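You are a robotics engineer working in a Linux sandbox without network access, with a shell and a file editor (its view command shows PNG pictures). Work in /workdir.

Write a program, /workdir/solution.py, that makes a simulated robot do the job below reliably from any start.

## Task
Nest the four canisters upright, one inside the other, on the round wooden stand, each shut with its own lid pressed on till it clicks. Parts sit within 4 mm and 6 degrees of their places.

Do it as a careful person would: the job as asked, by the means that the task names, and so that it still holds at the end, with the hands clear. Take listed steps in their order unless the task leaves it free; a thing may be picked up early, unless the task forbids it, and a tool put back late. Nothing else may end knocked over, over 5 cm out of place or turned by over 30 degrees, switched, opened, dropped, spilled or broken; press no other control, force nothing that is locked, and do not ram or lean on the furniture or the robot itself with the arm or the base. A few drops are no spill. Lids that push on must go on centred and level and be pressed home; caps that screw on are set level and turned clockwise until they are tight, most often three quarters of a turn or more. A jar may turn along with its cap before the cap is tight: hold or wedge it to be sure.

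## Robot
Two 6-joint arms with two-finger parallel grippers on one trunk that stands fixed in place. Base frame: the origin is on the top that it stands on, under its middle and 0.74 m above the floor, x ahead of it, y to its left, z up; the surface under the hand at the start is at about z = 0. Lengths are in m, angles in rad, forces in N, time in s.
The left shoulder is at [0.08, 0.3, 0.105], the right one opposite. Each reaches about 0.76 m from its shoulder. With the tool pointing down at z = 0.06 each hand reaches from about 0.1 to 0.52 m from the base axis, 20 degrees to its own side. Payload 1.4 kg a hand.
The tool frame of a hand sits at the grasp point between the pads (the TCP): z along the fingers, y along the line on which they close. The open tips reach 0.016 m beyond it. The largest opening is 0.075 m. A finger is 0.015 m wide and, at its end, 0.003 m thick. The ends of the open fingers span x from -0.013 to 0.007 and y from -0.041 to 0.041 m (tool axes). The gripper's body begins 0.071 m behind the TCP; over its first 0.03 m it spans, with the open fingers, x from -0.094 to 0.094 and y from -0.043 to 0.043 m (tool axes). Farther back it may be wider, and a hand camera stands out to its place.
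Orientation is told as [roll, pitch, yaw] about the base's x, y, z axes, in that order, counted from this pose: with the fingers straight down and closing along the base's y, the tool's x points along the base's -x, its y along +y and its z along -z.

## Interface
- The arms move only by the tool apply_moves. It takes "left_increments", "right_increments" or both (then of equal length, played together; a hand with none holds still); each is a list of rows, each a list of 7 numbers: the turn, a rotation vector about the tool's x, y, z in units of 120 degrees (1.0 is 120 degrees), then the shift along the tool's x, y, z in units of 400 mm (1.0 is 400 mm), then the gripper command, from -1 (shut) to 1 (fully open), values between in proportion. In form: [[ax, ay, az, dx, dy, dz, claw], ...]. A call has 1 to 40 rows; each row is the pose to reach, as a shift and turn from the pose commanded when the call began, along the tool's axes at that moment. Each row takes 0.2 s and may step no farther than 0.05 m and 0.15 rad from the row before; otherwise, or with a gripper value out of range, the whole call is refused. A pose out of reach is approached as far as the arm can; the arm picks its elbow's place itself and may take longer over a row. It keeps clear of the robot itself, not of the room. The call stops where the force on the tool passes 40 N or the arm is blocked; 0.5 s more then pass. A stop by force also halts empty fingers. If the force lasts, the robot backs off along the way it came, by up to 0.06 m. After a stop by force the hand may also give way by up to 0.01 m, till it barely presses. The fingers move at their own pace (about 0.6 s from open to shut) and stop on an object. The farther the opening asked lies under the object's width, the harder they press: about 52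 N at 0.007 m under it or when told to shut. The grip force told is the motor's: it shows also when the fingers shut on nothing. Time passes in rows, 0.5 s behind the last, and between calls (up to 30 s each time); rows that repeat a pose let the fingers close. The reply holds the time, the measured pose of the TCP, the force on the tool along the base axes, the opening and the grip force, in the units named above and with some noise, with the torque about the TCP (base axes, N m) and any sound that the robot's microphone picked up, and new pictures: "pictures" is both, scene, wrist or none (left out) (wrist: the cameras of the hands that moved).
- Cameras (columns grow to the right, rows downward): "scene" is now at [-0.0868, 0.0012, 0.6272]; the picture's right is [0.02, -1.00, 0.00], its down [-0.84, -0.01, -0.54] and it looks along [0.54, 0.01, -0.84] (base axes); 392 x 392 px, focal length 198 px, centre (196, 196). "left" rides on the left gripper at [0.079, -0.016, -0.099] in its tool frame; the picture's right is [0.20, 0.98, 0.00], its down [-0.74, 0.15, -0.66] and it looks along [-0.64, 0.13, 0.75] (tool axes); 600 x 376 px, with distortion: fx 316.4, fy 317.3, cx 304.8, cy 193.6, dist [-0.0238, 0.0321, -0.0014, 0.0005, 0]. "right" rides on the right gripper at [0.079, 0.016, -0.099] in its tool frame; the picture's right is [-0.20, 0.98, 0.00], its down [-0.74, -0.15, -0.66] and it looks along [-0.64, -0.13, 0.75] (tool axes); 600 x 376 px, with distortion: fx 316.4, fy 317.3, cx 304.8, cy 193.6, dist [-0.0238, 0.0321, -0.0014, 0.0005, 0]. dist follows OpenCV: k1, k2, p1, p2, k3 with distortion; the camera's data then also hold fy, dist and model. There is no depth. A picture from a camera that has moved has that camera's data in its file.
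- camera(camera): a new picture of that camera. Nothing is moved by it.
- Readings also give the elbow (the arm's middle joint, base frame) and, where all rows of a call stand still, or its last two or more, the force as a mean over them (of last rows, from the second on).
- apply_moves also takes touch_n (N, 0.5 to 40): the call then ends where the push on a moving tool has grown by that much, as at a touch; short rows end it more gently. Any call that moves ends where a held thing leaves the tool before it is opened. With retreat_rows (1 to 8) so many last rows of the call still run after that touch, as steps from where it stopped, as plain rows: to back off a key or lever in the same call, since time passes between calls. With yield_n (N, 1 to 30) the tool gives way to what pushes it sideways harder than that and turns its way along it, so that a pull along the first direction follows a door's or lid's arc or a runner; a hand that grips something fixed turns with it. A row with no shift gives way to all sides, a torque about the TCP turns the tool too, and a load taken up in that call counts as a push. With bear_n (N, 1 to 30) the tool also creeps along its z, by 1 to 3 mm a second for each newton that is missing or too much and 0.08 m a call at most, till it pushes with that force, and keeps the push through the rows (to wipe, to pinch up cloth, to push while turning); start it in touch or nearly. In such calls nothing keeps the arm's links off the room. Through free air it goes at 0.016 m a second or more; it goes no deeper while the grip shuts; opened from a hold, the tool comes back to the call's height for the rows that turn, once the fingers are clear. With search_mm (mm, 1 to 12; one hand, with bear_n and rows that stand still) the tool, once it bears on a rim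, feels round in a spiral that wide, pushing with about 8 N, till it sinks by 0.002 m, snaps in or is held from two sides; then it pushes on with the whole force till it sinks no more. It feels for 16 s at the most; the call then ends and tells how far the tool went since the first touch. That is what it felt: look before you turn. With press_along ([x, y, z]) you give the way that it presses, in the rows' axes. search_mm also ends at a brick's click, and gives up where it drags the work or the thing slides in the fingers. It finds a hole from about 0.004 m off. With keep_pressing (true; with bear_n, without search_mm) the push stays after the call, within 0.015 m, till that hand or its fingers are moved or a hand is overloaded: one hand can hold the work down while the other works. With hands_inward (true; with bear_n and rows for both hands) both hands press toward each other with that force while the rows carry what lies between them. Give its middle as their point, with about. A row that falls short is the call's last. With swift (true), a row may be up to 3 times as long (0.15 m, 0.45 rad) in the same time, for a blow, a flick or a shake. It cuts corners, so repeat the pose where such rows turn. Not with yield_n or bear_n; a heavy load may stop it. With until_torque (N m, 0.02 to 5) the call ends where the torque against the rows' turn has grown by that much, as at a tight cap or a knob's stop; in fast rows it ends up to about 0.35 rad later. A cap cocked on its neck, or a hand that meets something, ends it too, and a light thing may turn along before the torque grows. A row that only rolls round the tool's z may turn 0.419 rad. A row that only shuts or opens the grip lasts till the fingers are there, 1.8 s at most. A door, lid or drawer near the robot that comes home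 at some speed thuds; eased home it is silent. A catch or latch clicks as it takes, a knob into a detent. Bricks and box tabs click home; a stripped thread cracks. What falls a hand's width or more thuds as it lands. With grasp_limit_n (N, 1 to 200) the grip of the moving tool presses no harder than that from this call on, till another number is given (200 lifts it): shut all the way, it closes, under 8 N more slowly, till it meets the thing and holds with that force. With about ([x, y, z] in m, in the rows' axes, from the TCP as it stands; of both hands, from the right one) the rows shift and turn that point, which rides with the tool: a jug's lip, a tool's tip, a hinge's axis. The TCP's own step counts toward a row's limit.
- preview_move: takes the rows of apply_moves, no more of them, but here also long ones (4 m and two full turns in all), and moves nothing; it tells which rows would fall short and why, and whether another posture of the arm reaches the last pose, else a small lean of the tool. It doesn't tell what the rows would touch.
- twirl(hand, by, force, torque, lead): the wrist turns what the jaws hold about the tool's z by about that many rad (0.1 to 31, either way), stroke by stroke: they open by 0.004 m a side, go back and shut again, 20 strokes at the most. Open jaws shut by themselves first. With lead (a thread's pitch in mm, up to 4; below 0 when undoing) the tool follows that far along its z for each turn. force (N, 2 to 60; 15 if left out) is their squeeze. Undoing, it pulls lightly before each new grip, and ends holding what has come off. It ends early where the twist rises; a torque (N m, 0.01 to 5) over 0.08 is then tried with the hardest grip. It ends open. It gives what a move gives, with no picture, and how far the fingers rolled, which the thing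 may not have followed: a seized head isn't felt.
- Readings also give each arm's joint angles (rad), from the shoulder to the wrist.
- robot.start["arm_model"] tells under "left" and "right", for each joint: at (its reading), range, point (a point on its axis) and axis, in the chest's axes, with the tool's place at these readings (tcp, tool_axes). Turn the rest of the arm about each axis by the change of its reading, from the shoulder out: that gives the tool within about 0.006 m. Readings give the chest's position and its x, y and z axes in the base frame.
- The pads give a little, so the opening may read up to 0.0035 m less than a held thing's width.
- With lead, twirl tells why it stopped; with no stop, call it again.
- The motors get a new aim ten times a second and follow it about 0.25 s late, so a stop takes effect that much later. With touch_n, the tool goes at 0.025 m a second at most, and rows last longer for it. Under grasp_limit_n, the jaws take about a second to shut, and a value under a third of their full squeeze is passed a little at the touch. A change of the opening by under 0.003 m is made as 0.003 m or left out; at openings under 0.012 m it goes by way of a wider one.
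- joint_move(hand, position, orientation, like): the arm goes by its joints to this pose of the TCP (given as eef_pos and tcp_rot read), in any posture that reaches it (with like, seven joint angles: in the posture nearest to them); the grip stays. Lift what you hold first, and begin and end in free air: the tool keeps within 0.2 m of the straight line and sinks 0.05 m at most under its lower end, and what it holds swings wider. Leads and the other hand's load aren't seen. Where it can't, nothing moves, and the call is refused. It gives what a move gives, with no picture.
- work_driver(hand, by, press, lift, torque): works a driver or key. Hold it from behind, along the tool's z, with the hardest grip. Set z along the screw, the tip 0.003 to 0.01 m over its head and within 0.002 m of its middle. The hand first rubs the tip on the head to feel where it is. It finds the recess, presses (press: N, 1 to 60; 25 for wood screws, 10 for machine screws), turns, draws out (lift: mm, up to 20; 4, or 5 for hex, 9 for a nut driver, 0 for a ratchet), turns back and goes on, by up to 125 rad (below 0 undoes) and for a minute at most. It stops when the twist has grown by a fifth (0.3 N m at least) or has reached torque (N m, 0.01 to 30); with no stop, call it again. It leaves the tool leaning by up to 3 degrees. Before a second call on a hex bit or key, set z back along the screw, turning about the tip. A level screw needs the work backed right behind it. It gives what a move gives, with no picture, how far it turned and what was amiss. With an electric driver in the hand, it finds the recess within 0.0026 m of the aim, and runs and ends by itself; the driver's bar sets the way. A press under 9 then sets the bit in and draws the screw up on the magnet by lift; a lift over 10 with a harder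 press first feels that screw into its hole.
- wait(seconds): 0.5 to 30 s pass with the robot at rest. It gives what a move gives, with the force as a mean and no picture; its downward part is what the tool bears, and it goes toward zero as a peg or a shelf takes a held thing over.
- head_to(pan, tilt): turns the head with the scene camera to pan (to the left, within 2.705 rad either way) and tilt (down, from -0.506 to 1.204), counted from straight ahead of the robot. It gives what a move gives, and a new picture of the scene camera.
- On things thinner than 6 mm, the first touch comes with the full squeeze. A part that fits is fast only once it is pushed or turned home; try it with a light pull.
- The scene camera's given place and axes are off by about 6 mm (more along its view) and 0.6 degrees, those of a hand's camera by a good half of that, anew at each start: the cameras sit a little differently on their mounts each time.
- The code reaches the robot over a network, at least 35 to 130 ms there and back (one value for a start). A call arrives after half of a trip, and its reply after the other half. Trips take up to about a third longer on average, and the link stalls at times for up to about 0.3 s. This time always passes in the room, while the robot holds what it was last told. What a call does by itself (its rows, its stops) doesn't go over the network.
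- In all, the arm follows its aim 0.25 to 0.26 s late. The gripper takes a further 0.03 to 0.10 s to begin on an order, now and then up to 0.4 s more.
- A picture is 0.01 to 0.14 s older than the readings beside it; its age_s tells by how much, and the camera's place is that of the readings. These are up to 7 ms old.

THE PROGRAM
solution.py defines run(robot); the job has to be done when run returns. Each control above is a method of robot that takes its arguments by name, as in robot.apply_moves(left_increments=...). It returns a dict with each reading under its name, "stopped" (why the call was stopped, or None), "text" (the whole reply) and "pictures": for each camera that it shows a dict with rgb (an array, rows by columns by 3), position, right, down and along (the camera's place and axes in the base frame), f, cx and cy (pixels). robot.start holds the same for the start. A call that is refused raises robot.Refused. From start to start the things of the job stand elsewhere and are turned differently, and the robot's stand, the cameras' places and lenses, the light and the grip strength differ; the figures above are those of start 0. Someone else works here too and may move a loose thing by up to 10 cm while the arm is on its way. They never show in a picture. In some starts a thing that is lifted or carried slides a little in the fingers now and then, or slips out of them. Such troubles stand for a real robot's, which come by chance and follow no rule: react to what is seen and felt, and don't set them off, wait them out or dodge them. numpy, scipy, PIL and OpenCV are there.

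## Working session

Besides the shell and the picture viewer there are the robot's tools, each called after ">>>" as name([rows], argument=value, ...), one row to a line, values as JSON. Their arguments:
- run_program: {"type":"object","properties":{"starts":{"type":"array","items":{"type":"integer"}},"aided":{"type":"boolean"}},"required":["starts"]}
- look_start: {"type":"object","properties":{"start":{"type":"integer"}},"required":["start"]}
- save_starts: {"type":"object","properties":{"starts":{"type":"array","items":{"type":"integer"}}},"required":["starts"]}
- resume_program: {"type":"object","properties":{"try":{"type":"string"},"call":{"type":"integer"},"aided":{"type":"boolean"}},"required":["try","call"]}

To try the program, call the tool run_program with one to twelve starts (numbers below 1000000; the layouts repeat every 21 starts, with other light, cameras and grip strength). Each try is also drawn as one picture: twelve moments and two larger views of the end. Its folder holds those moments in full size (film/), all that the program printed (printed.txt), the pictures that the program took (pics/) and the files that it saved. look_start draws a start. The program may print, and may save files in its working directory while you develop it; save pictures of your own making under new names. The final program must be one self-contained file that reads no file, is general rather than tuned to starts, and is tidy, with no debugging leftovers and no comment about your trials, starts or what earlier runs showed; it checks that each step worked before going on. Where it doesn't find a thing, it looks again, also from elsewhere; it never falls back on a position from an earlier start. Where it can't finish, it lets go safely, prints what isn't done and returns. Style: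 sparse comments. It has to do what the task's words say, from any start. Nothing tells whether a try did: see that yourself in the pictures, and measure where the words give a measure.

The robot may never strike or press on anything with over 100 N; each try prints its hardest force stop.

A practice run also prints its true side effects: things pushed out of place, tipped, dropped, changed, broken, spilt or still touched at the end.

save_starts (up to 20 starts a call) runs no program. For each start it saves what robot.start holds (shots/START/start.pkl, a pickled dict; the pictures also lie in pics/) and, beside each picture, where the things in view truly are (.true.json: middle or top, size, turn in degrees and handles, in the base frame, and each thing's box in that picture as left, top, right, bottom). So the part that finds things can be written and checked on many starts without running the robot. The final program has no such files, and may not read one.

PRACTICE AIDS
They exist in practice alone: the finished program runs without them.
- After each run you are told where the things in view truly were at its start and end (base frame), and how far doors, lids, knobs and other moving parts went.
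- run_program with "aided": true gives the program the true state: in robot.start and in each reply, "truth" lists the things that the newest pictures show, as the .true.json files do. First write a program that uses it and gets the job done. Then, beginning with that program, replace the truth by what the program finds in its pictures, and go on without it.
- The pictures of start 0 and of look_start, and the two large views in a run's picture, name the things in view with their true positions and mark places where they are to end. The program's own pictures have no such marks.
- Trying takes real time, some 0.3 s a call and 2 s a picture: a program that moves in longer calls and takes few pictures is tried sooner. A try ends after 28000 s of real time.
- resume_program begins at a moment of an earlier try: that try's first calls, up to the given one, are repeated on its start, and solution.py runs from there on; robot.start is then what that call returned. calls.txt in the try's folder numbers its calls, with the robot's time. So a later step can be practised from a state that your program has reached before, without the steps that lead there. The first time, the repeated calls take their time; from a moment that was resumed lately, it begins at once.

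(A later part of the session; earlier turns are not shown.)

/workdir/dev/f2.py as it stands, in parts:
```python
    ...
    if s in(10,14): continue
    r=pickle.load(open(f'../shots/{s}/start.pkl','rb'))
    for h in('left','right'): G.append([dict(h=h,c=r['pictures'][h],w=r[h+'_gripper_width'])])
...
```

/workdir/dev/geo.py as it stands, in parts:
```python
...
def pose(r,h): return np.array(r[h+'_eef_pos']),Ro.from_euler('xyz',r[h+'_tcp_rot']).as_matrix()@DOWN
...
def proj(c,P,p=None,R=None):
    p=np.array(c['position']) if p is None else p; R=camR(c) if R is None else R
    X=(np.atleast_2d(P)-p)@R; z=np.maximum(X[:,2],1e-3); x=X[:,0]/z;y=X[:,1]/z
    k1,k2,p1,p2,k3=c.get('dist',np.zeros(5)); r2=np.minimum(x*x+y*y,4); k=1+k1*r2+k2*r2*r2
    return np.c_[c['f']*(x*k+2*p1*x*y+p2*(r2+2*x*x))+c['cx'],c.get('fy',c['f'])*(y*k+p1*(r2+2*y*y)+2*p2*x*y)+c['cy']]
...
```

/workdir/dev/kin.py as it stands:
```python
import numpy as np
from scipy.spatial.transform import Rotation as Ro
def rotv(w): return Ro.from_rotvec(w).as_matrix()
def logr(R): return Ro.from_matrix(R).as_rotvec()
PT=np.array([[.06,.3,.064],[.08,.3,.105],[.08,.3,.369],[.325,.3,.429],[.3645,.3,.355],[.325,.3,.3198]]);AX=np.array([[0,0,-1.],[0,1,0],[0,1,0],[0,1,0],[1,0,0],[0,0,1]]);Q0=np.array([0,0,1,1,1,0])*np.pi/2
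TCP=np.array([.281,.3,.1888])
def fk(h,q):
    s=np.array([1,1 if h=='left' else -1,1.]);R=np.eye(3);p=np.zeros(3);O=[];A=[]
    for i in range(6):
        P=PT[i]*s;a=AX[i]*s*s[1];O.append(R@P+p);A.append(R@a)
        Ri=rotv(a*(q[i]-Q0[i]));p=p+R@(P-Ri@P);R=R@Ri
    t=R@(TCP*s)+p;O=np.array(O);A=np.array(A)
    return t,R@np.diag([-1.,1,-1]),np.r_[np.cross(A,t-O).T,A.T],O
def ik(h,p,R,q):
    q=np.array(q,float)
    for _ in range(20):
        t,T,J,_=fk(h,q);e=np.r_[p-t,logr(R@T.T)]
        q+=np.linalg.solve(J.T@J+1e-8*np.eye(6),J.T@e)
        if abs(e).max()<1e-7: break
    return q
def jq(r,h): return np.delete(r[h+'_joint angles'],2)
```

View /workdir/dev/m0.png

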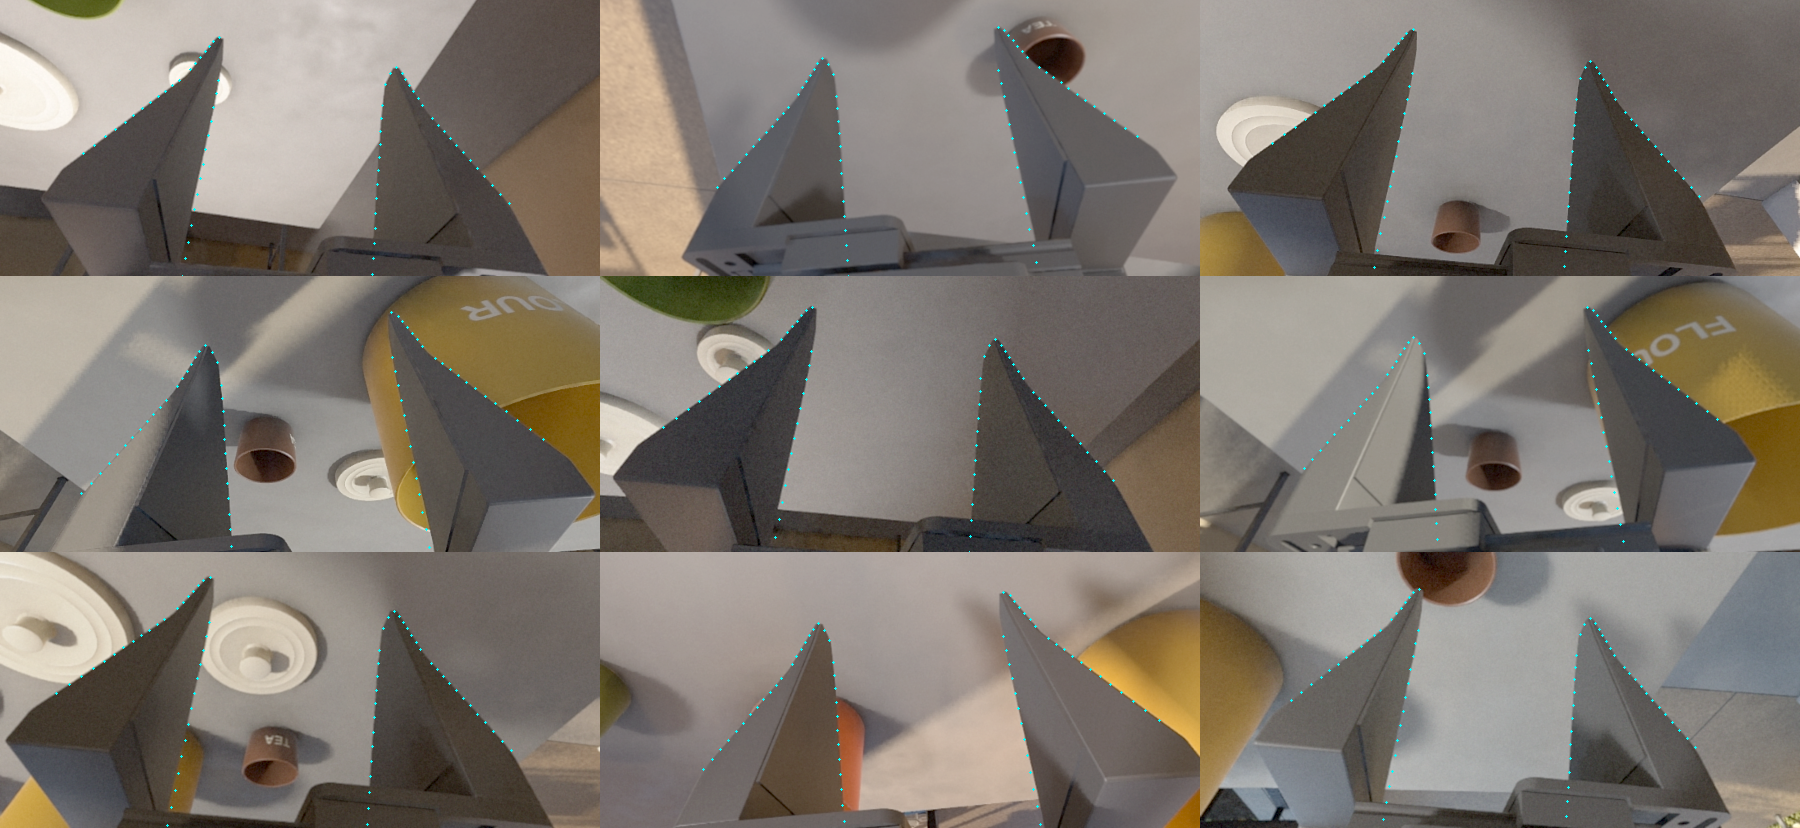

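```bash
cd /workdir/dev; cat > s1.py <<'E'
from geo import *
from kin import *
np.set_printoptions(precision=1,suppress=True,linewidth=220)
for s,h in ((0,'right'),(3,'left'),(17,'right')):
    L=pickle.load(open(f'../runs/007_start{s}/log.pkl','rb'));D=[];T=[];Q=[];QC=[]
    for r in L:
        if 'cmd' not in r: continue
        q=ik(h,*pose(r,h),jq(r,h));qc=ik(h,*r['cmd'],q);J=fk(h,q)[2]
        D.append(qc-q);T.append(J.T@np.r_[r[h+'_contact_force'],r[h+'_torque']]);Q.append(q);QC.append(qc)
    D,T,Q,QC=map(np.array,(D,T,Q,QC))
    ok=abs(D).max(1)<.04
    for j in range(6):
        A=np.c_[D[ok,j],np.ones(ok.sum())];k=np.linalg.lstsq(A,T[ok,j],rcond=None)[0]
        print(s,j,'k %.1f off %.2f res %.3f'%(k[0],k[1],(A@k-T[ok,j]).std()),'D range',np.percentile(D[ok,j],[2,25,50,75,98])*1e3)
    if s==0:
        for i in range(20,len(D)): print(i,'dcmd',(QC[i]-QC[i-1])*1e3,'dq',(Q[i]-Q[i-1])*1e3,'lag',D[i]*1e3)
E
python3 s1.py
```

```text
0 0 k -1.6 off -0.01 res 0.159 D range [-9.5 -4.3 -1.7 -0.3  4.4]
0 1 k 29.2 off 0.18 res 0.253 D range [-16.2  -8.8  -5.9   3.    9.9]
0 2 k -85.3 off 0.24 res 0.552 D range [-14.3  -3.6   3.4   8.2  16.7]
0 3 k 34.0 off 0.10 res 0.548 D range [-9.2 -6.4 -3.1  0.5  8.8]
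0 4 k -10.2 off -0.01 res 0.100 D range [-5.2 -2.6 -1.1 -0.9  0.2]
0 5 k 0.3 off -0.00 res 0.044 D range [-6.7 -4.4 -3.6 -2.   4.4]
20 dcmd [ 300.   213.4 -164.6  351.2    0.     0. ] dq [ 291.7  201.9 -147.4  338.5   -1.4  -10.6] lag [ 2.9  5.2 -5.9  4.7 -3.8  3.9]
21 dcmd [  -0.   149.1 -287.4  -61.7   -0.    -0. ] dq [  -5.4  149.  -286.9  -56.2   -0.3   -2.2] lag [ 8.3  5.3 -6.4 -0.8 -3.5  6.1]
22 dcmd [   0.   284.  -186.6  -97.4    0.     0. ] dq [   4.3  282.  -185.6  -96.3   -0.4    2.3] lag [ 4.   7.3 -7.4 -1.9 -3.   3.9]
23 dcmd [  -0.  -646.6  638.6 -192.1    0.    -0. ] dq [   2.9 -633.5  619.5 -185.     0.2    0.2] lag [ 1.1 -5.7 11.7 -9.  -3.2  3.7]
24 dcmd [-667.2  364.4 -302.3  288.8   13.2 -867.8] dq [-668.1  349.5 -276.6  271.1   -1.  -862.1] lag [  2.1   9.2 -14.1   8.7  11.   -2. ]
25 dcmd [-60.7  50.5 -58.3   7.2  -6.  439.6] dq [-57.3  55.  -69.4  15.7   5.2 428.1] lag [-1.3  4.7 -2.9  0.3 -0.3  9.5]
26 dcmd [-144.3   -0.     0.    -0.   -14.4  856.4] dq [-138.1   16.7  -11.1    3.5   -8.4  861.5] lag [ -7.5 -12.1   8.1  -3.2  -6.3   4.4]
27 dcmd [-60.7 -50.5  58.3  -7.2  -6.  439.6] dq [-62.7 -56.7  62.9  -8.6  -6.1 444.1] lag [-5.5 -5.8  3.5 -1.9 -6.2 -0. ]
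28 dcmd [  32.8  -67.2   36.4 -120.1   13.2 -867.8] dq [  26.8  -69.3   37.7 -117.4    9.8 -864.5] lag [ 0.5 -3.7  2.3 -4.6 -2.8 -3.4]
29 dcmd [100.   0.  -0.   0.   0.  -0.] dq [105.   -1.6   2.3  -0.7   1.    3.9] lag [-4.5 -2.1 -0.  -3.9 -3.8 -7.2]
30 dcmd [100.  -0.   0.  -0.   0.   0.] dq [95.4  2.1 -3.6  1.5 -2.1 -0.6] lag [ 0.1 -4.2  3.6 -5.3 -1.7 -6.7]
31 dcmd [-100.    0.    0.    0.    0.   -0.] dq [-90.1  -2.1   4.9  -4.8   1.   -4. ] lag [-9.7 -2.1 -1.4 -0.5 -2.7 -2.6]
32 dcmd [   0.   113.7 -113.7    0.     0.     0. ] dq [  -4.5  103.8 -103.7   -3.1   -0.4   -1.4] lag [ -5.2   7.8 -11.4   2.6  -2.3  -1.2]
33 dcmd [  -0.  -113.7  113.7   -0.    -0.    -0. ] dq [  4.3 -95.2  92.2   2.    0.8   3.2] lag [ -9.5 -10.8  10.2   0.6  -3.1  -4.4]
34 dcmd [  -0.  -112.    98.6   13.4   -0.    -0. ] dq [   1.8 -117.2  104.2    7.     0.5    1.7] lag [-11.3  -5.6   4.6   7.   -3.6  -6.1]
35 dcmd [  0.  112.  -98.6 -13.4   0.    0. ] dq [ -5.2  96.9 -80.   -8.9  -0.6  -2.1] lag [ -6.    9.5 -13.9   2.5  -3.   -3.9]
36 dcmd [  -0.    22.  -122.7  100.8    0.    -0. ] dq [   2.5   29.7 -131.2   98.5   -0.1   -0.5] lag [-8.6  1.7 -5.4  4.7 -2.9 -3.4]
37 dcmd [  -0.   -22.   122.7 -100.8    0.    -0. ] dq [ -3.3  -4.8 105.  -92.2  -0.1  -0.2] lag [ -5.3 -15.4  12.3  -3.8  -2.8  -3.2]
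38 dcmd [ -0.  -10.6  90.  -79.4   0.   -0. ] dq [  2.3  -2.1  81.2 -77.    0.1   0.3] lag [ -7.6 -23.9  21.1  -6.2  -2.9  -3.5]
39 dcmd [ -0.   10.6 -90.   79.4  -0.   -0. ] dq [ -0.4   0.2 -65.6  63.5  -0.1  -0.4] lag [ -7.2 -13.4  -3.3   9.8  -2.8  -3.1]
40 dcmd [   0.   -92.6   94.1 -101.5    0.     0. ] dq [ -5.6 -89.8  74.8 -86.   -2.2  -1.6] lag [ -1.5 -16.2  16.   -5.8  -0.5  -1.5]
41 dcmd [ -0.   92.6 -94.1 101.5   0.   -0. ] dq [  0.9  72.8 -71.   89.2   0.1   0.9] lag [-2.4  3.6 -7.2  6.6 -0.6 -2.3]
42 dcmd [  0.   92.6 -93.4 100.8   0.    0. ] dq [  2.3  89.9 -92.6 100.7  -0.5  -1.6] lag [-4.7  6.3 -8.   6.7 -0.1 -0.7]
43 dcmd [  -0.   -92.6   93.4 -100.8    0.    -0. ] dq [ -1.4 -76.2  76.9 -86.7   0.2   0.5] lag [ -3.3 -10.1   8.5  -7.4  -0.3  -1.2]
44 dcmd [-0. -0.  0.  0.  0.  0.] dq [ 0.1 -0.4  0.3  0.   0.   0.1] lag [-3.4 -9.8  8.2 -7.4 -0.3 -1.3]
45 dcmd [-3.  0. -0.  0.  0. -0.] dq [-1.5 -0.1  0.1  0.   0.1  0.5] lag [-4.8 -9.7  8.1 -7.4 -0.4 -1.8]
46 dcmd [-3. -0.  0. -0.  0. -0.] dq [-0.   0.  -0.   0.   0.7  2.9] lag [-7.8 -9.7  8.1 -7.4 -1.1 -4.7]
47 dcmd [-3. -0.  0.  0.  0.  0.] dq [-3.  -0.5  2.5 -2.  -0.2 -1. ] lag [-7.8 -9.2  5.6 -5.4 -0.9 -3.7]
48 dcmd [-3.  0. -0.  0.  0.  0.] dq [-5.4 -0.2  1.  -0.8 -0.6 -2.3] lag [-5.4 -8.9  4.6 -4.6 -0.3 -1.4]
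49 dcmd [-3.  0.  0. -0. -0. -0.] dq [-1.  -0.2 -0.2  0.4  2.7  2.9] lag [-7.4 -8.7  4.8 -5.1 -3.  -4.3]
50 dcmd [-3. -0.  0. -0.  0. -0.] dq [-1.2 -0.   0.  -0.  -2.3 -1.2] lag [-9.2 -8.7  4.8 -5.1 -0.8 -3.1]
51 dcmd [-3.  0.  0.  0.  0. -0.] dq [-3.  -0.  -0.4  0.4  2.   0. ] lag [-9.2 -8.7  5.1 -5.5 -2.8 -3.1]
52 dcmd [ 0. -0.  0. -0.  0.  0.] dq [ 0.4  0.1 -0.1 -0.   0.1  0.3] lag [-9.5 -8.8  5.2 -5.5 -2.8 -3.4]
53 dcmd [ 3.  0. -0.  0.  0.  0.] dq [-1.1  0.8 -0.3 -0.4 -2.3 -1. ] lag [-5.5 -9.5  5.6 -5.  -0.6 -2.4]
54 dcmd [ 3.  0. -0.  0.  0. -0.] dq [ 4.1 -2.5  2.5 -2.   2.3  1.1] lag [-6.6 -7.   3.  -3.  -2.9 -3.5]
55 dcmd [ 3.  0. -0.  0.  0.  0.] dq [-0.8  0.1  0.3 -0.4  0.3  1.1] lag [-2.8 -7.1  2.7 -2.6 -3.1 -4.6]
56 dcmd [ 3. -0.  0. -0.  0.  0.] dq [ 2.  -0.3 -1.8  2.  -2.   0. ] lag [-1.8 -6.8  4.5 -4.6 -1.2 -4.7]
57 dcmd [ 3. -0. -0.  0.  0. -0.] dq [0. 0. 0. 0. 0. 0.] lag [ 1.2 -6.8  4.5 -4.6 -1.2 -4.7]
58 dcmd [ 3.  0. -0.  0.  0.  0.] dq [ 3.2 -1.1  1.1 -1.  -0.9 -3.7] lag [ 1.  -5.7  3.4 -3.6 -0.2 -1. ]
59 dcmd [ 3. -0. -0.  0.  0. -0.] dq [ 2.8 -0.2 -0.6  0.8  0.2  0.8] lag [ 1.2 -5.5  4.  -4.5 -0.4 -1.7]
60 dcmd [0. 0. 0. 0. 0. 0.] dq [0. 0. 0. 0. 0. 0.] lag [ 1.2 -5.5  4.  -4.5 -0.4 -1.7]
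61 dcmd [-0.   3.8 -3.5 -0.2  0.  -0. ] dq [-0.8  0.1 -0.1 -0.   0.3  1.1] lag [ 2.  -1.9  0.6 -4.7 -0.7 -2.9]
62 dcmd [ 0.   3.8 -3.6 -0.2  0.   0. ] dq [ 0.8  1.9 -1.2 -2.6 -0.3 -1.2] lag [ 1.2 -0.  -1.7 -2.2 -0.4 -1.7]
63 dcmd [-0.   3.8 -3.6 -0.2  0.   0. ] dq [ 0.3  0.   0.4 -0.4  0.1  0.3] lag [ 0.9  3.7 -5.7 -2.  -0.5 -2. ]
64 dcmd [ 0.   3.8 -3.6 -0.2  0.   0. ] dq [ 4.2 -1.   0.5  0.5  0.5  2.1] lag [-3.3  8.4 -9.8 -2.7 -1.  -4.1]
65 dcmd [ 0.   3.8 -3.6 -0.2  0.  -0. ] dq [-2.2  4.5 -6.1 -0.3 -0.  -0.2] lag [-1.1  7.7 -7.2 -2.5 -1.  -3.9]
66 dcmd [-0.   3.8 -3.6 -0.1  0.  -0. ] dq [-2.   4.7 -8.3  0.6  0.  -0. ] lag [ 1.   6.7 -2.5 -3.2 -1.  -3.9]
67 dcmd [ 0.   3.8 -3.6 -0.1  0.   0. ] dq [ 1.8  7.5 -3.8 -0.7 -0.1 -0.2] lag [-0.8  3.  -2.4 -2.6 -0.9 -3.7]
68 dcmd [ 0.   3.8 -3.7 -0.1  0.   0. ] dq [-2.2  4.  -2.4  0.4 -0.1 -0.2] lag [ 1.4  2.8 -3.6 -3.1 -0.9 -3.5]
69 dcmd [-0.   3.8 -3.7 -0.1  0.  -0. ] dq [ 2.1  2.6 -5.5 -1.1  0.   0.1] lag [-0.7  3.9 -1.8 -2.1 -0.9 -3.6]
70 dcmd [ 0.  0. -0.  0.  0.  0.] dq [-0.   0.1 -0.5  0.4  0.  -0. ] lag [-0.7  3.9 -1.3 -2.5 -0.9 -3.6]
71 dcmd [ 0.  -3.8  3.7  0.1  0.   0. ] dq [-0.4  0.2 -0.2 -0.  -0.1 -0.4] lag [-0.2 -0.2  2.6 -2.4 -0.8 -3.1]
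72 dcmd [ 0.  -3.8  3.7  0.1  0.  -0. ] dq [ 1.2 -0.3 -0.1  0.4  0.3  1.2] lag [-1.5 -3.6  6.3 -2.7 -1.1 -4.3]
73 dcmd [ 0.  -3.8  3.6  0.1  0.  -0. ] dq [0. 0. 0. 0. 0. 0.] lag [-1.5 -7.4 10.  -2.6 -1.1 -4.3]
74 dcmd [-0.  -3.8  3.6  0.1  0.  -0. ] dq [ 0.9  0.4 -0.5  1.1 -0.  -0.1] lag [ -2.4 -11.6  14.1  -3.5  -1.1  -4.2]
75 dcmd [-0.  -3.8  3.6  0.2  0.  -0. ] dq [-0.5 -4.1  7.2 -2.   0.1  0.4] lag [ -1.8 -11.2  10.5  -1.3  -1.2  -4.7]
76 dcmd [ 0.  -3.8  3.6  0.2  0.   0. ] dq [ 1.  -2.8  5.7  1.1 -0.3 -0.9] lag [ -2.8 -12.2   8.4  -2.3  -0.9  -3.7]
77 dcmd [-0.  -3.8  3.6  0.2  0.  -0. ] dq [-1.1 -4.5  6.3 -0.8  0.2  0.8] lag [ -1.7 -11.4   5.7  -1.3  -1.1  -4.6]
78 dcmd [ 0.  -3.8  3.6  0.2  0.   0. ] dq [ 0.3 -6.2  4.   0.2  0.1  0.3] lag [-2.  -9.   5.2 -1.2 -1.2 -4.8]
79 dcmd [ 0.  -3.8  3.5  0.2  0.   0. ] dq [ 1.3 -1.1 -0.1  0.2  0.1  0.3] lag [ -3.2 -11.7   8.9  -1.2  -1.3  -5.1]
80 dcmd [0. 0. 0. 0. 0. 0.] dq [0. 0. 0. 0. 0. 0.] lag [ -3.2 -11.7   8.9  -1.2  -1.3  -5.1]
81 dcmd [-0.   0.7 -4.7  4.   0.  -0. ] dq [-0.2 -0.3 -0.5  0.8 -0.1 -0.2] lag [ -3.  -10.6   4.7   2.   -1.2  -4.8]
82 dcmd [ 0.   0.7 -4.7  4.   0.   0. ] dq [-2.3 -0.  -1.   5.1 -0.3 -1.2] lag [-0.7 -9.9  1.   0.9 -0.9 -3.6]
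83 dcmd [-0.   0.7 -4.7  4.  -0.  -0. ] dq [ 1.  -1.3  1.9  0.3 -0.2 -1. ] lag [-1.7 -7.9 -5.7  4.6 -0.7 -2.7]
84 dcmd [ 0.   0.7 -4.7  4.   0.   0. ] dq [-2.  -0.1 -5.1  5.2  0.2  1. ] lag [ 0.3 -7.  -5.3  3.3 -0.9 -3.6]
85 dcmd [-0.   0.8 -4.8  4.   0.  -0. ] dq [ 0.9 -0.1 -5.8  3.9  0.2  0.9] lag [-0.7 -6.2 -4.2  3.4 -1.1 -4.5]
86 dcmd [ 0.   0.8 -4.8  4.   0.   0. ] dq [-0.9 -0.1 -3.1  3.2 -0.2 -0.9] lag [ 0.3 -5.3 -5.8  4.2 -0.9 -3.6]
87 dcmd [-0.   0.8 -4.8  4.   0.  -0. ] dq [  1.1   3.1 -10.2   6.1   0.    0.1] lag [-0.8 -7.7 -0.4  2.1 -0.9 -3.7]
88 dcmd [ 0.   0.8 -4.8  4.   0.   0. ] dq [ 0.5 -1.7  1.2  0.5  0.1  0.5] lag [-1.4 -5.1 -6.5  5.6 -1.1 -4.2]
89 dcmd [-0.   0.8 -4.8  4.   0.  -0. ] dq [ 1.1  0.1 -7.   6.9  0.   0.1] lag [-2.5 -4.4 -4.3  2.8 -1.1 -4.4]
90 dcmd [-0. -0.  0. -0.  0. -0.] dq [ 0.2  0.5 -0.4 -0.   0.1  0.2] lag [-2.8 -4.9 -3.9  2.8 -1.1 -4.6]
91 dcmd [ 0.  -0.8  4.8 -4.   0.   0. ] dq [-0.3 -0.  -0.4  0.4 -0.1 -0.3] lag [-2.4 -5.7  1.3 -1.6 -1.1 -4.3]
92 dcmd [ 0.  -0.8  4.8 -4.   0.   0. ] dq [-0.4 -0.1  0.1  0.   0.2  0.6] lag [-2.  -6.4  6.  -5.7 -1.2 -4.9]
93 dcmd [-0.  -0.8  4.8 -4.   0.  -0. ] dq [-0.2 -1.2  1.7 -2.5 -0.  -0.2] lag [-1.8 -5.9  9.1 -7.2 -1.2 -4.7]
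94 dcmd [-0.  -0.8  4.8 -4.   0.  -0. ] dq [-0.5 -0.1  2.2 -2.  -0.1 -0.4] lag [-1.4 -6.6 11.7 -9.2 -1.1 -4.2]
95 dcmd [-0.  -0.8  4.8 -4.   0.  -0. ] dq [-0.6 -0.3  8.2 -6.  -0.2 -0.6] lag [-0.8 -7.1  8.3 -7.2 -0.9 -3.7]
96 dcmd [ 0.  -0.7  4.7 -4.   0.   0. ] dq [ 2.1 -0.1  7.9 -2.8  0.3  1.1] lag [-2.9 -7.7  5.2 -8.4 -1.2 -4.8]
97 dcmd [ 0.  -0.7  4.7 -4.   0.   0. ] dq [-1.2 -3.4  5.8 -4.4 -0.3 -1.1] lag [-1.7 -5.   4.1 -8.1 -0.9 -3.6]
98 dcmd [-0.  -0.7  4.7 -4.   0.  -0. ] dq [-1.1  0.6  0.8 -4.4  0.2  0.9] lag [-0.6 -6.3  7.9 -7.7 -1.1 -4.5]
99 dcmd [-0.  -0.7  4.7 -4.   0.  -0. ] dq [ 0.7 -0.7  1.  -4.2 -0.1 -0.3] lag [-1.3 -6.2 11.6 -7.4 -1.1 -4.2]
100 dcmd [0. 0. 0. 0. 0. 0.] dq [0. 0. 0. 0. 0. 0.] lag [-1.3 -6.2 11.6 -7.4 -1.1 -4.2]
101 dcmd [-0. -0.  0. -0.  0. -0.] dq [-0.   1.9 -1.9  2.  -0.  -0. ] lag [-1.3 -8.1 13.5 -9.5 -1.  -4.2]
102 dcmd [ 0. -0.  0. -0.  0.  0.] dq [ 0.1 -0.4  0.8 -0.4  0.   0.1] lag [-1.4 -7.6 12.7 -9.1 -1.1 -4.3]
103 dcmd [0. 0. 0. 0. 0. 0.] dq [0. 0. 0. 0. 0. 0.] lag [-1.4 -7.6 12.7 -9.1 -1.1 -4.3]
104 dcmd [ 0. -0. -0.  0.  0. -0.] dq [-0.3 -0.1  0.1  0.  -0.1 -0.3] lag [-1.  -7.5 12.6 -9.1 -1.  -3.9]
105 dcmd [ 0.  0. -0.  0.  0.  0.] dq [-0.  -0.1  0.5 -0.4  0.  -0. ] lag [-1.  -7.5 12.1 -8.7 -1.  -3.9]
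3 0 k -15.5 off -0.01 res 0.163 D range [-6.1 -1.   0.4  1.5  6.6]
3 1 k 29.7 off 0.20 res 0.230 D range [-14.2  -8.9  -6.8   0.7  11.2]
3 2 k -86.2 off 0.30 res 0.551 D range [-14.3  -2.7   4.6   8.   13.9]
3 3 k 3.0 off 0.03 res 0.555 D range [-10.9  -4.8  -3.   -1.1   8.8]
3 4 k -0.8 off 0.01 res 0.108 D range [-4.8 -2.2 -2.  -1.   2.7]
3 5 k -5.0 off -0.01 res 0.047 D range [-7.1 -0.9  0.1  0.7  7.5]
17 0 k -18.0 off -0.03 res 0.153 D range [-6.5 -1.5  0.3  1.6  6. ]
17 1 k 35.0 off 0.13 res 0.252 D range [-12.9  -6.7  -4.5   3.3  10.9]
17 2 k -91.1 off 0.13 res 0.602 D range [-13.   -5.5   3.1   5.9  11. ]
17 3 k 33.6 off 0.12 res 0.574 D range [-11.3  -4.8  -2.8   0.9   8.9]
17 4 k -1.6 off 0.02 res 0.108 D range [-5.6 -2.3 -2.  -1.4  1.2]
17 5 k 2.0 off 0.00 res 0.043 D range [-4.2 -2.  -0.6  0.8  6.2]
```

```bash
cd /workdir/dev; cat > s2.py <<'E'
from geo import *
from kin import *
np.set_printoptions(precision=1,suppress=True,linewidth=220)
for s,h in ((17,'right'),):
    L=[r for r in pickle.load(open(f'../runs/007_start{s}/log.pkl','rb')) if 'cmd' in r]
    q0=jq(L[44],h);p0=L[44]['cmd'][0];a=np.arctan2(p0[1]+.3,p0[0]-.06);M=Ro.from_euler('z',a).as_matrix()
    for i in range(44,len(L)):
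        r=L[i];q=jq(r,h);qc=ik(h,*r['cmd'],q);p,R=pose(r,h)
        print(i,'cmd',(r['cmd'][0]-p0)@M*1e3,'meas',(p-p0)@M*1e3,'fk',(fk(h,q)[0]-p0)@M*1e3,'q',((q-q0)*1e3).round().astype(int),'qc',(qc-q0)*1e3)
E
python3 s2.py
```

```text
44 cmd [0. 0. 0.] meas [ 0.2  0.4 -0.3] fk [0.4 0.2 0.1] q [0 0 0 0 0 0] qc [-2.  -5.8  6.2 -4.8 -2.2  0. ]
45 cmd [-0.  -0.8  0. ] meas [ 0.1 -0.8 -0.2] fk [ 0.4 -1.   0.1] q [-4  0  0  0  0 -2] qc [-5.  -5.8  6.2 -4.8 -2.2  0. ]
46 cmd [-0.  -1.6  0. ] meas [ 0.1 -1.3 -0.3] fk [ 0.4 -1.3  0.1] q [-5  0  0  0  0 -3] qc [-8.  -5.8  6.2 -4.8 -2.2  0. ]
47 cmd [-0.  -2.4  0. ] meas [ 0.2 -1.3 -0.2] fk [ 0.4 -1.2  0.1] q [-5  0  0  0  0  0] qc [-11.   -5.8   6.2  -4.8  -2.2  -0. ]
48 cmd [-0.  -3.2  0. ] meas [ 0.2 -1.5 -0.2] fk [ 0.4 -1.7  0.1] q [-7  0  0  0  0  0] qc [-14.   -5.8   6.2  -4.8  -2.2  -0. ]
49 cmd [-0. -4.  0.] meas [ 0.2 -3.6 -0.1] fk [ 0.2 -3.6 -0.1] q [-16  -1   2  -1  -4  -2] qc [-17.   -5.8   6.2  -4.8  -2.2   0. ]
50 cmd [-0.  -4.9  0. ] meas [ 0.3 -4.2  0. ] fk [ 0.6 -4.1  0.4] q [-16  -1   0  -1   0   2] qc [-20.   -5.8   6.2  -4.8  -2.2  -0. ]
51 cmd [-0.1 -5.7  0. ] meas [ 0.2 -4.2  0. ] fk [ 0.3 -4.6  0.4] q [-18  -1   0   0   0   2] qc [-23.   -5.8   6.2  -4.8  -2.2  -0. ]
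52 cmd [-0.1 -5.7  0. ] meas [ 0.2 -4.2  0. ] fk [ 0.2 -4.6 -0.1] q [-18  -1   2  -1   0   2] qc [-23.   -5.8   6.2  -4.8  -2.2   0. ]
53 cmd [-0.  -4.9  0. ] meas [ 0.2 -4.3  0. ] fk [ 0.2 -4.6 -0.1] q [-18  -1   2  -1   0   2] qc [-20.   -5.8   6.2  -4.8  -2.2  -0. ]
54 cmd [-0. -4.  0.] meas [ 0.2 -3.9  0. ] fk [ 0.2 -4.1 -0.1] q [-16  -1   2  -1   0   2] qc [-17.   -5.8   6.2  -4.8  -2.2   0. ]
55 cmd [-0.  -3.2  0. ] meas [-0.5 -3.3 -0.1] fk [-0.1 -3.5 -0.2] q [-14  -1   2   0   0   2] qc [-14.   -5.8   6.2  -4.8  -2.2   0. ]
56 cmd [-0.  -2.4  0. ] meas [-0.5 -2.9 -0.2] fk [-0.  -2.9 -0.2] q [-12  -1   2   0   0   3] qc [-11.   -5.8   6.2  -4.8  -2.2   0. ]
57 cmd [-0.  -1.6  0. ] meas [ 0.7 -1.7  0. ] fk [ 0.7 -1.8 -0.1] q [-7 -1  2 -3  1  2] qc [-8.  -5.8  6.2 -4.8 -2.2  0. ]
58 cmd [-0.  -0.8  0. ] meas [ 0.9 -0.8 -0.3] fk [ 0.3 -1.1 -0.4] q [-5  0  2 -1  0  2] qc [-5.  -5.8  6.2 -4.8 -2.2 -0. ]
59 cmd [0. 0. 0.] meas [ 0.9 -0.5 -0.3] fk [ 0.7 -0.8 -0.1] q [-4 -1  2 -3  0  2] qc [-2.  -5.8  6.2 -4.8 -2.2 -0. ]
60 cmd [0. 0. 0.] meas [ 0.9 -0.5 -0.3] fk [ 0.7 -0.8 -0.1] q [-4 -1  2 -3  0  2] qc [-2.  -5.8  6.2 -4.8 -2.2 -0. ]
61 cmd [ 1. -0.  0.] meas [ 0.8 -0.2 -0.3] fk [ 1.2 -0.2  0.2] q [-2  0  0 -3  0  3] qc [-2.  -2.   2.7 -5.1 -2.2  0. ]
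62 cmd [ 2. -0.  0.] meas [ 0.9 -0.3 -0.3] fk [ 1.2 -0.2  0.2] q [-2  0  0 -3  0  3] qc [-2.   1.7 -0.9 -5.3 -2.2  0. ]
63 cmd [ 3. -0.  0.] meas [ 2.2 -0.2  0. ] fk [ 2.4 -0.2  0.5] q [-2  4 -5 -3  0  3] qc [-2.   5.5 -4.5 -5.4 -2.2  0. ]
64 cmd [ 4. -0.  0.] meas [ 3.  -0.6  0.3] fk [ 3.2 -0.8  0.5] q [-4  7 -8 -3  0  2] qc [-2.   9.3 -8.  -5.6 -2.2  0. ]
65 cmd [ 5. -0.  0.] meas [ 4.6 -0.6  0.7] fk [ 4.5 -0.8  0.8] q [ -4  11 -13  -3   0   2] qc [ -2.   13.  -11.7  -5.8  -2.2   0. ]
66 cmd [6. 0. 0.] meas [ 4.8 -0.9 -0.4] fk [ 4.8 -0.8 -0.4] q [ -4  16 -13  -3   0   2] qc [ -2.   16.8 -15.3  -5.9  -2.2   0. ]
67 cmd [7. 0. 0.] meas [ 6.  -0.5  0.2] fk [ 6.2 -0.3  0.1] q [ -2  20 -19  -3   0   2] qc [ -2.   20.6 -18.9  -6.1  -2.2   0. ]
68 cmd [ 8. -0.  0.] meas [ 6.1 -0.5  0.2] fk [ 6.2 -0.3  0.1] q [ -2  20 -19  -3   0   2] qc [ -2.   24.3 -22.6  -6.2  -2.2  -0. ]
69 cmd [ 9. -0.  0.] meas [ 7.2 -0.6  0.3] fk [ 7.  -0.8  0.1] q [ -4  23 -22  -3   0   2] qc [ -2.   28.1 -26.2  -6.3  -2.2  -0. ]
70 cmd [ 9. -0.  0.] meas [ 7.2 -0.5  0.3] fk [ 7.  -0.8  0.1] q [ -4  23 -22  -3   0   2] qc [ -2.   28.1 -26.2  -6.3  -2.2  -0. ]
71 cmd [ 8. -0.  0.] meas [ 7.2 -0.5  0.3] fk [ 7.4 -0.8  0.7] q [ -4  23 -24  -3   0   2] qc [ -2.   24.3 -22.6  -6.2  -2.2   0. ]
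72 cmd [7. 0. 0.] meas [ 7.2 -0.5  0.4] fk [ 7.4 -0.8  0.7] q [ -4  23 -24  -3   0   2] qc [ -2.   20.6 -18.9  -6.1  -2.2  -0. ]
73 cmd [6. 0. 0.] meas [ 7.1 -0.6  0.5] fk [ 7.3 -0.8  1.2] q [ -4  21 -24  -3   0   2] qc [ -2.   16.8 -15.3  -5.9  -2.2   0. ]
74 cmd [ 5. -0.  0.] meas [ 7.1 -0.6  0.5] fk [ 7.4 -0.8  0.7] q [ -4  23 -24  -3   0   2] qc [ -2.   13.  -11.7  -5.8  -2.2   0. ]
75 cmd [ 4. -0.  0.] meas [ 6.1 -0.4  0.4] fk [ 6.2 -0.4  0.1] q [ -2  20 -19  -3   0   0] qc [-2.   9.3 -8.  -5.6 -2.2  0. ]
76 cmd [ 3. -0.  0.] meas [ 4.6 -0.9 -0.4] fk [ 4.8 -0.9 -0.4] q [ -4  16 -13  -3   0   0] qc [-2.   5.5 -4.5 -5.4 -2.2  0. ]
77 cmd [ 2. -0.  0.] meas [ 3.4 -0.6 -0.5] fk [ 3.5 -0.9 -0.5] q [-4 11 -8 -3  0  0] qc [-2.   1.7 -0.9 -5.3 -2.2 -0. ]
78 cmd [ 1. -0.  0.] meas [ 3.1 -0.8  0.2] fk [ 2.8 -0.9 -0. ] q [-4  9 -8 -1  0  0] qc [-2.  -2.   2.7 -5.1 -2.2  0. ]
79 cmd [0. 0. 0.] meas [ 2.1 -0.6 -0.5] fk [ 1.7 -0.9 -0.6] q [-4  6 -3 -1  0  0] qc [-2.  -5.8  6.2 -4.8 -2.2  0. ]
80 cmd [0. 0. 0.] meas [ 2.1 -0.6 -0.5] fk [ 1.7 -0.9 -0.6] q [-4  6 -3 -1  0  0] qc [-2.  -5.8  6.2 -4.8 -2.2  0. ]
81 cmd [0. 0. 1.] meas [ 1.7 -0.6  0.3] fk [ 1.4 -0.9  0.4] q [-4  2 -3 -1  0  0] qc [-2.  -5.1  1.5 -0.8 -2.2 -0. ]
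82 cmd [0. 0. 2.] meas [ 1.5 -0.2  0.3] fk [ 1.4 -0.4  0.4] q [-2  2 -3 -1  0  0] qc [-2.  -4.4 -3.2  3.1 -2.2  0. ]
83 cmd [0. 0. 3.] meas [ 0.9 -0.3  0.1] fk [ 0.7 -0.4  0.4] q [-2  2 -3  2  0  0] qc [-2.  -3.7 -7.9  7.1 -2.2  0. ]
84 cmd [0. 0. 4.] meas [ 0.1 -0.5  1.1] fk [ 0.  -0.9  1.1] q [-4  2 -6  7  0  0] qc [ -2.   -2.9 -12.6  11.1  -2.2   0. ]
85 cmd [0. 0. 5.] meas [-0.1 -0.7  2.1] fk [-0.2 -0.9  2.6] q [ -4   2 -12  13   0   0] qc [ -2.   -2.2 -17.4  15.1  -2.2   0. ]
86 cmd [0. 0. 6.] meas [-0.  -0.3  2.9] fk [ 0.1 -0.4  3.4] q [ -2   2 -15  14   0   0] qc [ -2.   -1.4 -22.1  19.1  -2.2  -0. ]
87 cmd [0. 0. 7.] meas [ 0.  -0.5  4.4] fk [-0.2 -0.4  4.1] q [ -2   4 -20  20   0   0] qc [ -2.   -0.6 -26.9  23.1  -2.2  -0. ]
88 cmd [0. 0. 8.] meas [ 0.3 -0.5  5.5] fk [ 0.2 -0.4  5.6] q [ -2   4 -26  23   0   0] qc [ -2.    0.2 -31.7  27.2  -2.2   0. ]
89 cmd [0. 0. 9.] meas [ 0.  -0.5  6.6] fk [ 0.3 -0.4  6.4] q [ -2   4 -29  25   0   0] qc [ -2.    1.  -36.6  31.2  -2.2  -0. ]
90 cmd [0. 0. 9.] meas [ 0.1 -0.6  6.6] fk [ 0.3 -0.9  6.4] q [ -4   4 -29  25   0   0] qc [ -2.    1.  -36.6  31.2  -2.2   0. ]
91 cmd [0. 0. 8.] meas [ 0.1 -0.6  6.7] fk [ 0.3 -0.9  6.4] q [ -4   4 -29  25   0   0] qc [ -2.    0.2 -31.7  27.2  -2.2   0. ]
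92 cmd [0. 0. 7.] meas [ 0.1 -0.3  6.7] fk [ 0.1 -0.4  6.9] q [ -2   2 -29  25   0   0] qc [ -2.   -0.6 -26.9  23.1  -2.2   0. ]
93 cmd [0. 0. 6.] meas [ 0.1 -0.6  6.7] fk [ 0.1 -0.9  6.9] q [ -4   2 -29  25   0   0] qc [ -2.   -1.4 -22.1  19.1  -2.2   0. ]
94 cmd [0. 0. 5.] meas [ 0.3 -0.8  5. ] fk [ 0.4 -0.9  5.6] q [ -4   2 -24  20   0   0] qc [ -2.   -2.2 -17.4  15.1  -2.2   0. ]
95 cmd [0. 0. 4.] meas [-0.5 -0.6  4.1] fk [-0.6 -0.4  4.3] q [ -2   2 -19  20   0   0] qc [ -2.   -2.9 -12.6  11.1  -2.2  -0. ]
96 cmd [0. 0. 3.] meas [-0.9 -0.2  3. ] fk [-0.6 -0.4  3.1] q [ -2   0 -12  14   0   0] qc [-2.  -3.7 -7.9  7.1 -2.2 -0. ]
97 cmd [0. 0. 2.] meas [-0.7 -0.1  2.3] fk [-0.8 -0.4  2.6] q [ -2   0 -10  13   0   0] qc [-2.  -4.4 -3.2  3.1 -2.2  0. ]
98 cmd [0. 0. 1.] meas [-0.7 -0.2  2.3] fk [-0.8 -0.4  2.6] q [ -2   0 -10  13   0   0] qc [-2.  -5.1  1.5 -0.8 -2.2 -0. ]
99 cmd [0. 0. 0.] meas [-0.2 -0.2  0.8] fk [-0.4 -0.4  0.8] q [-2  0 -3  6  0  0] qc [-2.  -5.8  6.2 -4.8 -2.2  0. ]
100 cmd [0. 0. 0.] meas [-0.2 -0.2  0.8] fk [-0.4 -0.4  0.8] q [-2  0 -3  6  0  0] qc [-2.  -5.8  6.2 -4.8 -2.2  0. ]
101 cmd [0. 0. 0.] meas [-0.2 -0.2  0.8] fk [-0.4 -0.4  0.8] q [-2  0 -3  6  0  0] qc [-2.  -5.8  6.2 -4.8 -2.2  0. ]
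102 cmd [0. 0. 0.] meas [-0.3 -0.2  0.7] fk [-0.4 -0.4  0.8] q [-2  0 -3  6  0  0] qc [-2.  -5.8  6.2 -4.8 -2.2  0. ]
103 cmd [0. 0. 0.] meas [-0.3 -0.2  0.7] fk [-0.4 -0.4  0.8] q [-2  0 -3  6  0  0] qc [-2.  -5.8  6.2 -4.8 -2.2  0. ]
104 cmd [0. 0. 0.] meas [-0.3 -0.2  0.7] fk [-0.4 -0.4  0.8] q [-2  0 -3  6  0  0] qc [-2.  -5.8  6.2 -4.8 -2.2  0. ]
105 cmd [0. 0. 0.] meas [-0.4 -0.2  0.6] fk [-0.4 -0.4  0.8] q [-2  0 -3  6  0  0] qc [-2.  -5.8  6.2 -4.8 -2.2  0. ]
```

```bash
cd /workdir; grep -n "GO" runs/005_start0/printed.txt | tail -14 | cut -c1-230; cat runs/005_start0/calls.txt | tail -8 | cut -c1-200
```

```text
21:GO 16 right [0.192 0.107 0.137] err [ 1.3 -1.   1.6] [0.3 0.1 0.2] None F [-0.7, -5.0, -1.6] [0.02, -0.03, 0.02] w 0.022 52.2 t 25.9 {}
23:GO 17 right [0.191 0.105 0.137] err [2.  0.9 1.8] [0.3 0.1 0.2] None F [0.9, 2.2, 0.6] [0.01, 0.01, 0.0] w 0.022 52.0 t 26.9 {}
25:GO 19 right [0.191 0.105 0.133] err [ 1.2 -0.8 -1.2] [-0.4  0.4  0.2] None F [1.2, 1.8, 1.1] [-0.02, 0.06, -0.02] w 0.022 52.2 t 28.2 {}
27:GO 21 right [0.191 0.105 0.129] err [ 1.1 -0.1 -1.6] [-0.3  0.3  0.2] None F [1.8, 3.7, 1.1] [0.0, 0.03, 0.02] w 0.022 51.8 t 29.5 {}
29:GO 22 right [0.191 0.105 0.125] err [1.  0.5 1.4] [0.1 0.2 0.2] None F [1.8, 4.1, 2.2] [0.03, 0.0, 0.03] w 0.022 52.5 t 30.7 {}
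31:GO 23 right [0.191 0.105 0.121] err [0.8 0.4 4.9] [0.6 0.1 0.2] None F [2.1, 3.9, 5.6] [-0.03, 0.14, 0.04] w 0.022 52.3 t 31.9 {}
33:GO 25 right [0.191 0.105 0.117] err [0.4 0.3 8.9] [ 1.  -0.1  0.2] None F [0.7, 2.9, 5.5] [-0.1, 0.19, 0.03] w 0.022 52.1 t 33.2 {}
35:GO 26 right [0.191 0.105 0.113] err [ 0.3  0.1 12.9] [ 1.4 -0.2  0.1] None F [1.2, 3.0, 7.7] [-0.22, 0.18, 0.0] w 0.022 52.4 t 34.4 {}
37:GO 27 right [0.191 0.105 0.109] err [ 0.1  0.  16.8] [ 1.8 -0.3  0.1] None F [1.3, 2.7, 8.2] [-0.28, 0.21, 0.04] w 0.022 51.8 t 35.6 {}
39:GO 29 right [0.191 0.105 0.105] err [ 0.8 -0.1 19.5] [ 1.9 -0.3  0. ] None F [1.4, 3.7, 10.3] [-0.35, 0.16, 0.01] w 0.022 51.6 t 36.9 {}
41:GO 30 right [0.191 0.105 0.101] err [ 0.6  0.  23.5] [ 2.4 -0.4  0.1] None F [0.8, 2.0, 10.0] [-0.35, 0.21, 0.02] w 0.022 51.8 t 38.0 {}
43:GO 31 right [0.191 0.105 0.097] err [ 0.4  0.1 27.3] [ 2.7 -0.5  0.1] None F [1.5, 2.9, 11.8] [-0.38, 0.23, -0.01] w 0.0224 52.0 t 39.2 {}
45:GO 33 right [0.191 0.105 0.093] err [ 0.3  0.2 31.1] [ 3.1 -0.7  0.1] None F [1.6, 1.4, 14.3] [-0.34, 0.21, -0.02] w 0.0224 51.6 t 40.6 {}
47:GO 34 right [0.191 0.105 0.089] err [ 0.5  0.3 34.8] [ 3.4 -0.7  0.1] None F [-0.2, 0.5, 15.6] [-0.27, 0.39, 0.02] w 0.022 52.4 t 41.8 {'heard': 'snap'}
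28 35.7 s camera
29 36.9 s apply_moves
30 38.0 s apply_moves
31 39.2 s apply_moves
32 39.3 s camera
33 40.6 s apply_moves
34 41.8 s apply_moves
35 41.8 s camera
```

```bash
cd /workdir/dev; cat > s3.py <<'E'
from geo import *
from kin import *
from xl import ori,az
np.set_printoptions(precision=2,suppress=True,linewidth=220)
L=pickle.load(open('../runs/005_start0/log.pkl','rb'));h='right'
import re
for l in open('../runs/005_start0/printed.txt'):
    m=re.match(r'GO (\d+) right \[(.*?)\] err \[(.*?)\] \[(.*?)\]',l)
    if not m or int(m[1])<19: continue
    r=L[int(m[1])];p,R=pose(r,h);e=np.array(m[3].split(),float)*1e-3;w=np.radians(np.array(m[4].split(),float))
    q=ik(h,p,R,jq(r,h));qc=ik(h,p-e,rotv(-w)@R,q);J=fk(h,q)[2];tau=J.T@np.r_[r[h+'_contact_force'],r[h+'_torque']]
    print(m[1],(q-qc)*1e3,tau)
E
python3 s3.py
```

```text
19 [-5.03  7.96 -8.24  9.07 -6.41 -7.17] [-0.27 -0.35 -0.66 -0.49  0.05  0.01]
21 [-3.85  8.04 -6.59  5.14 -5.04 -6.3 ] [-0.22 -0.35 -1.1  -1.    0.06 -0.03]
22 [ -3.4    4.34 -12.37   7.44  -5.44  -5.72] [-0.16 -0.83 -1.51 -1.15  0.06 -0.04]
23 [ -3.46  -4.71 -11.63   6.91  -6.5   -5.49] [-0.3  -2.11 -2.32 -1.1  -0.   -0.04]
25 [ -2.18 -12.5  -14.96  10.31  -5.06  -4.53] [ 0.13 -2.02 -1.94 -0.68 -0.19  0.02]
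26 [ -2.31 -19.92 -18.9   14.49  -5.14  -2.82] [-0.09 -2.79 -2.5  -0.69 -0.07  0.02]
27 [ -2.14 -27.34 -22.43  18.26  -5.57  -2.51] [-0.13 -2.93 -2.53 -0.59 -0.06 -0.02]
29 [ -4.01 -28.03 -31.94  26.82  -6.17  -2.47] [-0.07 -3.72 -3.28 -0.83 -0.02  0.  ]
30 [ -3.92 -36.91 -33.46  28.37  -7.62  -3.77] [-0.04 -3.62 -2.83 -0.39 -0.08  0.01]
31 [ -3.38 -42.31 -39.8   34.59  -7.43  -3.24] [-0.24 -4.29 -3.54 -0.68 -0.02  0.02]
33 [ -2.62 -50.33 -41.94  37.03  -6.12  -2.8 ] [-0.48 -5.38 -4.02 -0.49  0.08  0.01]
34 [ -3.68 -55.09 -48.86  43.74  -8.01  -3.34] [ 0.17 -5.95 -4.11 -0.21 -0.36  0.09]
```

```bash
cd /workdir/dev; python3 -c "
import json;d=json.load(open('../shots/0/pics/000_scene.true.json'));print(d if isinstance(d,dict) else d[:2])" | cut -c1-900; cat > c1.py <<'E'
from geo import *
import glob
NM=['wooden','flour','sugar','coffee','tea','large','medium','small','tiny']
COL=dict(wooden=(60,120,200),flour=(0,220,255),sugar=(0,60,255),coffee=(0,200,0),tea=(160,0,160),lid=(255,255,255),table=(255,150,0))
plot=np.zeros((900,1700,3),np.uint8);rng=np.random.default_rng(0);ST={}
def put(k,d):
    for v in d[rng.integers(len(d),size=25)]:
        cv2.circle(plot,(int(250+(v[0]-v[1])*400),int(800-(v[1]-v[2])*400)),1,COL[k],-1)
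        cv2.circle(plot,(int(1050+(v[0]-v[2])*250),int(450-v[1]*250)),1,COL[k],-1)
    ST.setdefault(k,[]).append(np.median(d,0))
for s in range(40):
    if s==26: continue
    r=pickle.load(open(f'../shots/{s}/start.pkl','rb'));c=r['pictures']['scene'];T=json.load(open(f'../shots/{s}/pics/000_scene.true.json'))
    T=T['things'] if isinstance(T,dict) else T
    F=np.log(c['rgb'].astype(np.float32)+10)
    g=np.array([[x,y,0] for x in np.arange(.15,.55,.01) for y in np.arange(-.25,.25,.01)]);u=proj(c,g).astype(int).clip(0,391);tb=F[u[:,1],u[:,0]];t0=np.median(tb,0)
    t0=np.median(tb-tb[:,1:2],0)+t0[1];ST.setdefault('wb',[]).append(t0)
    for t in T:
        k=t['name'].split()[0];k='lid' if 'lid' in t['name'] else k
        b=np.array(t.get('box') or t.get('box_px'));m=(b[:2]+b[2:])/2;hw=(b[2:]-b[:2])/2*.6
        yy,xx=np.mgrid[:392,:392];mk=((xx-m[0])/hw[0])**2+((yy-m[1])/hw[1])**2<1
        if mk.sum(): put(k,F[mk]-t0)
cv2.line(plot,(250,0),(250,900),(90,90,90));cv2.line(plot,(0,800),(900,800),(90,90,90));cv2.line(plot,(1050,0),(1050,900),(90,90,90));cv2.line(plot,(950,450),(1700,450),(90,90,90))
cv2.imwrite('m0.png',plot)
for k,v in ST.items():
    v=np.array(v);v=np.c_[v[:,0]-v[:,1],v[:,1]-v[:,2],v[:,1]];print(k,np.percentile(v,[10,50,90],axis=0).T.round(2).tolist())
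E
python3 c1.py
```

```text
{'time_s': 0.0, 'things': [{'name': 'wooden stand', 'centre': [0.465, -0.042, 0.011], 'size': [0.196, 0.196, 0.022], 'yaw': 91.0, 'tilt': 0, 'foot_top_z': [0.0, 0.022], 'box': [185, 147, 233, 186]}, {'name': 'flour canister', 'centre': [0.174, -0.15, 0.062], 'size': [0.156, 0.156, 0.123], 'yaw': -10.0, 'tilt': 0, 'foot_top_z': [0.0, 0.123], 'box': [220, 195, 280, 258]}, {'name': 'sugar canister', 'centre': [0.195, 0.091, 0.048], 'size': [0.124, 0.124, 0.096], 'yaw': -82.0, 'tilt': 0, 'foot_top_z': [0.0, 0.096], 'box': [146, 197, 188, 245]}, {'name': 'coffee canister', 'centre': [0.243, 0.283, 0.035], 'size': [0.092, 0.092, 0.069], 'yaw': 107.0, 'tilt': 0, 'foot_top_z': [0.0, 0.069], 'box': [95, 193, 130, 226]}, {'name': 'tea canister', 'centre': [0.487, -0.395, 0.021], 'size': [0.06, 0.06, 0.042], 'yaw': -108.0, 'tilt': 0, 'foot_top_z': [0.0, 0.042], 'box': [287, 152, 306, 169]}, {'name'Traceback (most recent call last):
  File "/workdir/dev/c1.py", line 20, in <module>
    b=np.array(t.get('box') or t.get('box_px'));m=(b[:2]+b[2:])/2;hw=(b[2:]-b[:2])/2*.6
                                                   ~^^^^
IndexError: too many indices for array: array is 0-dimensional, but 1 were indexed
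```

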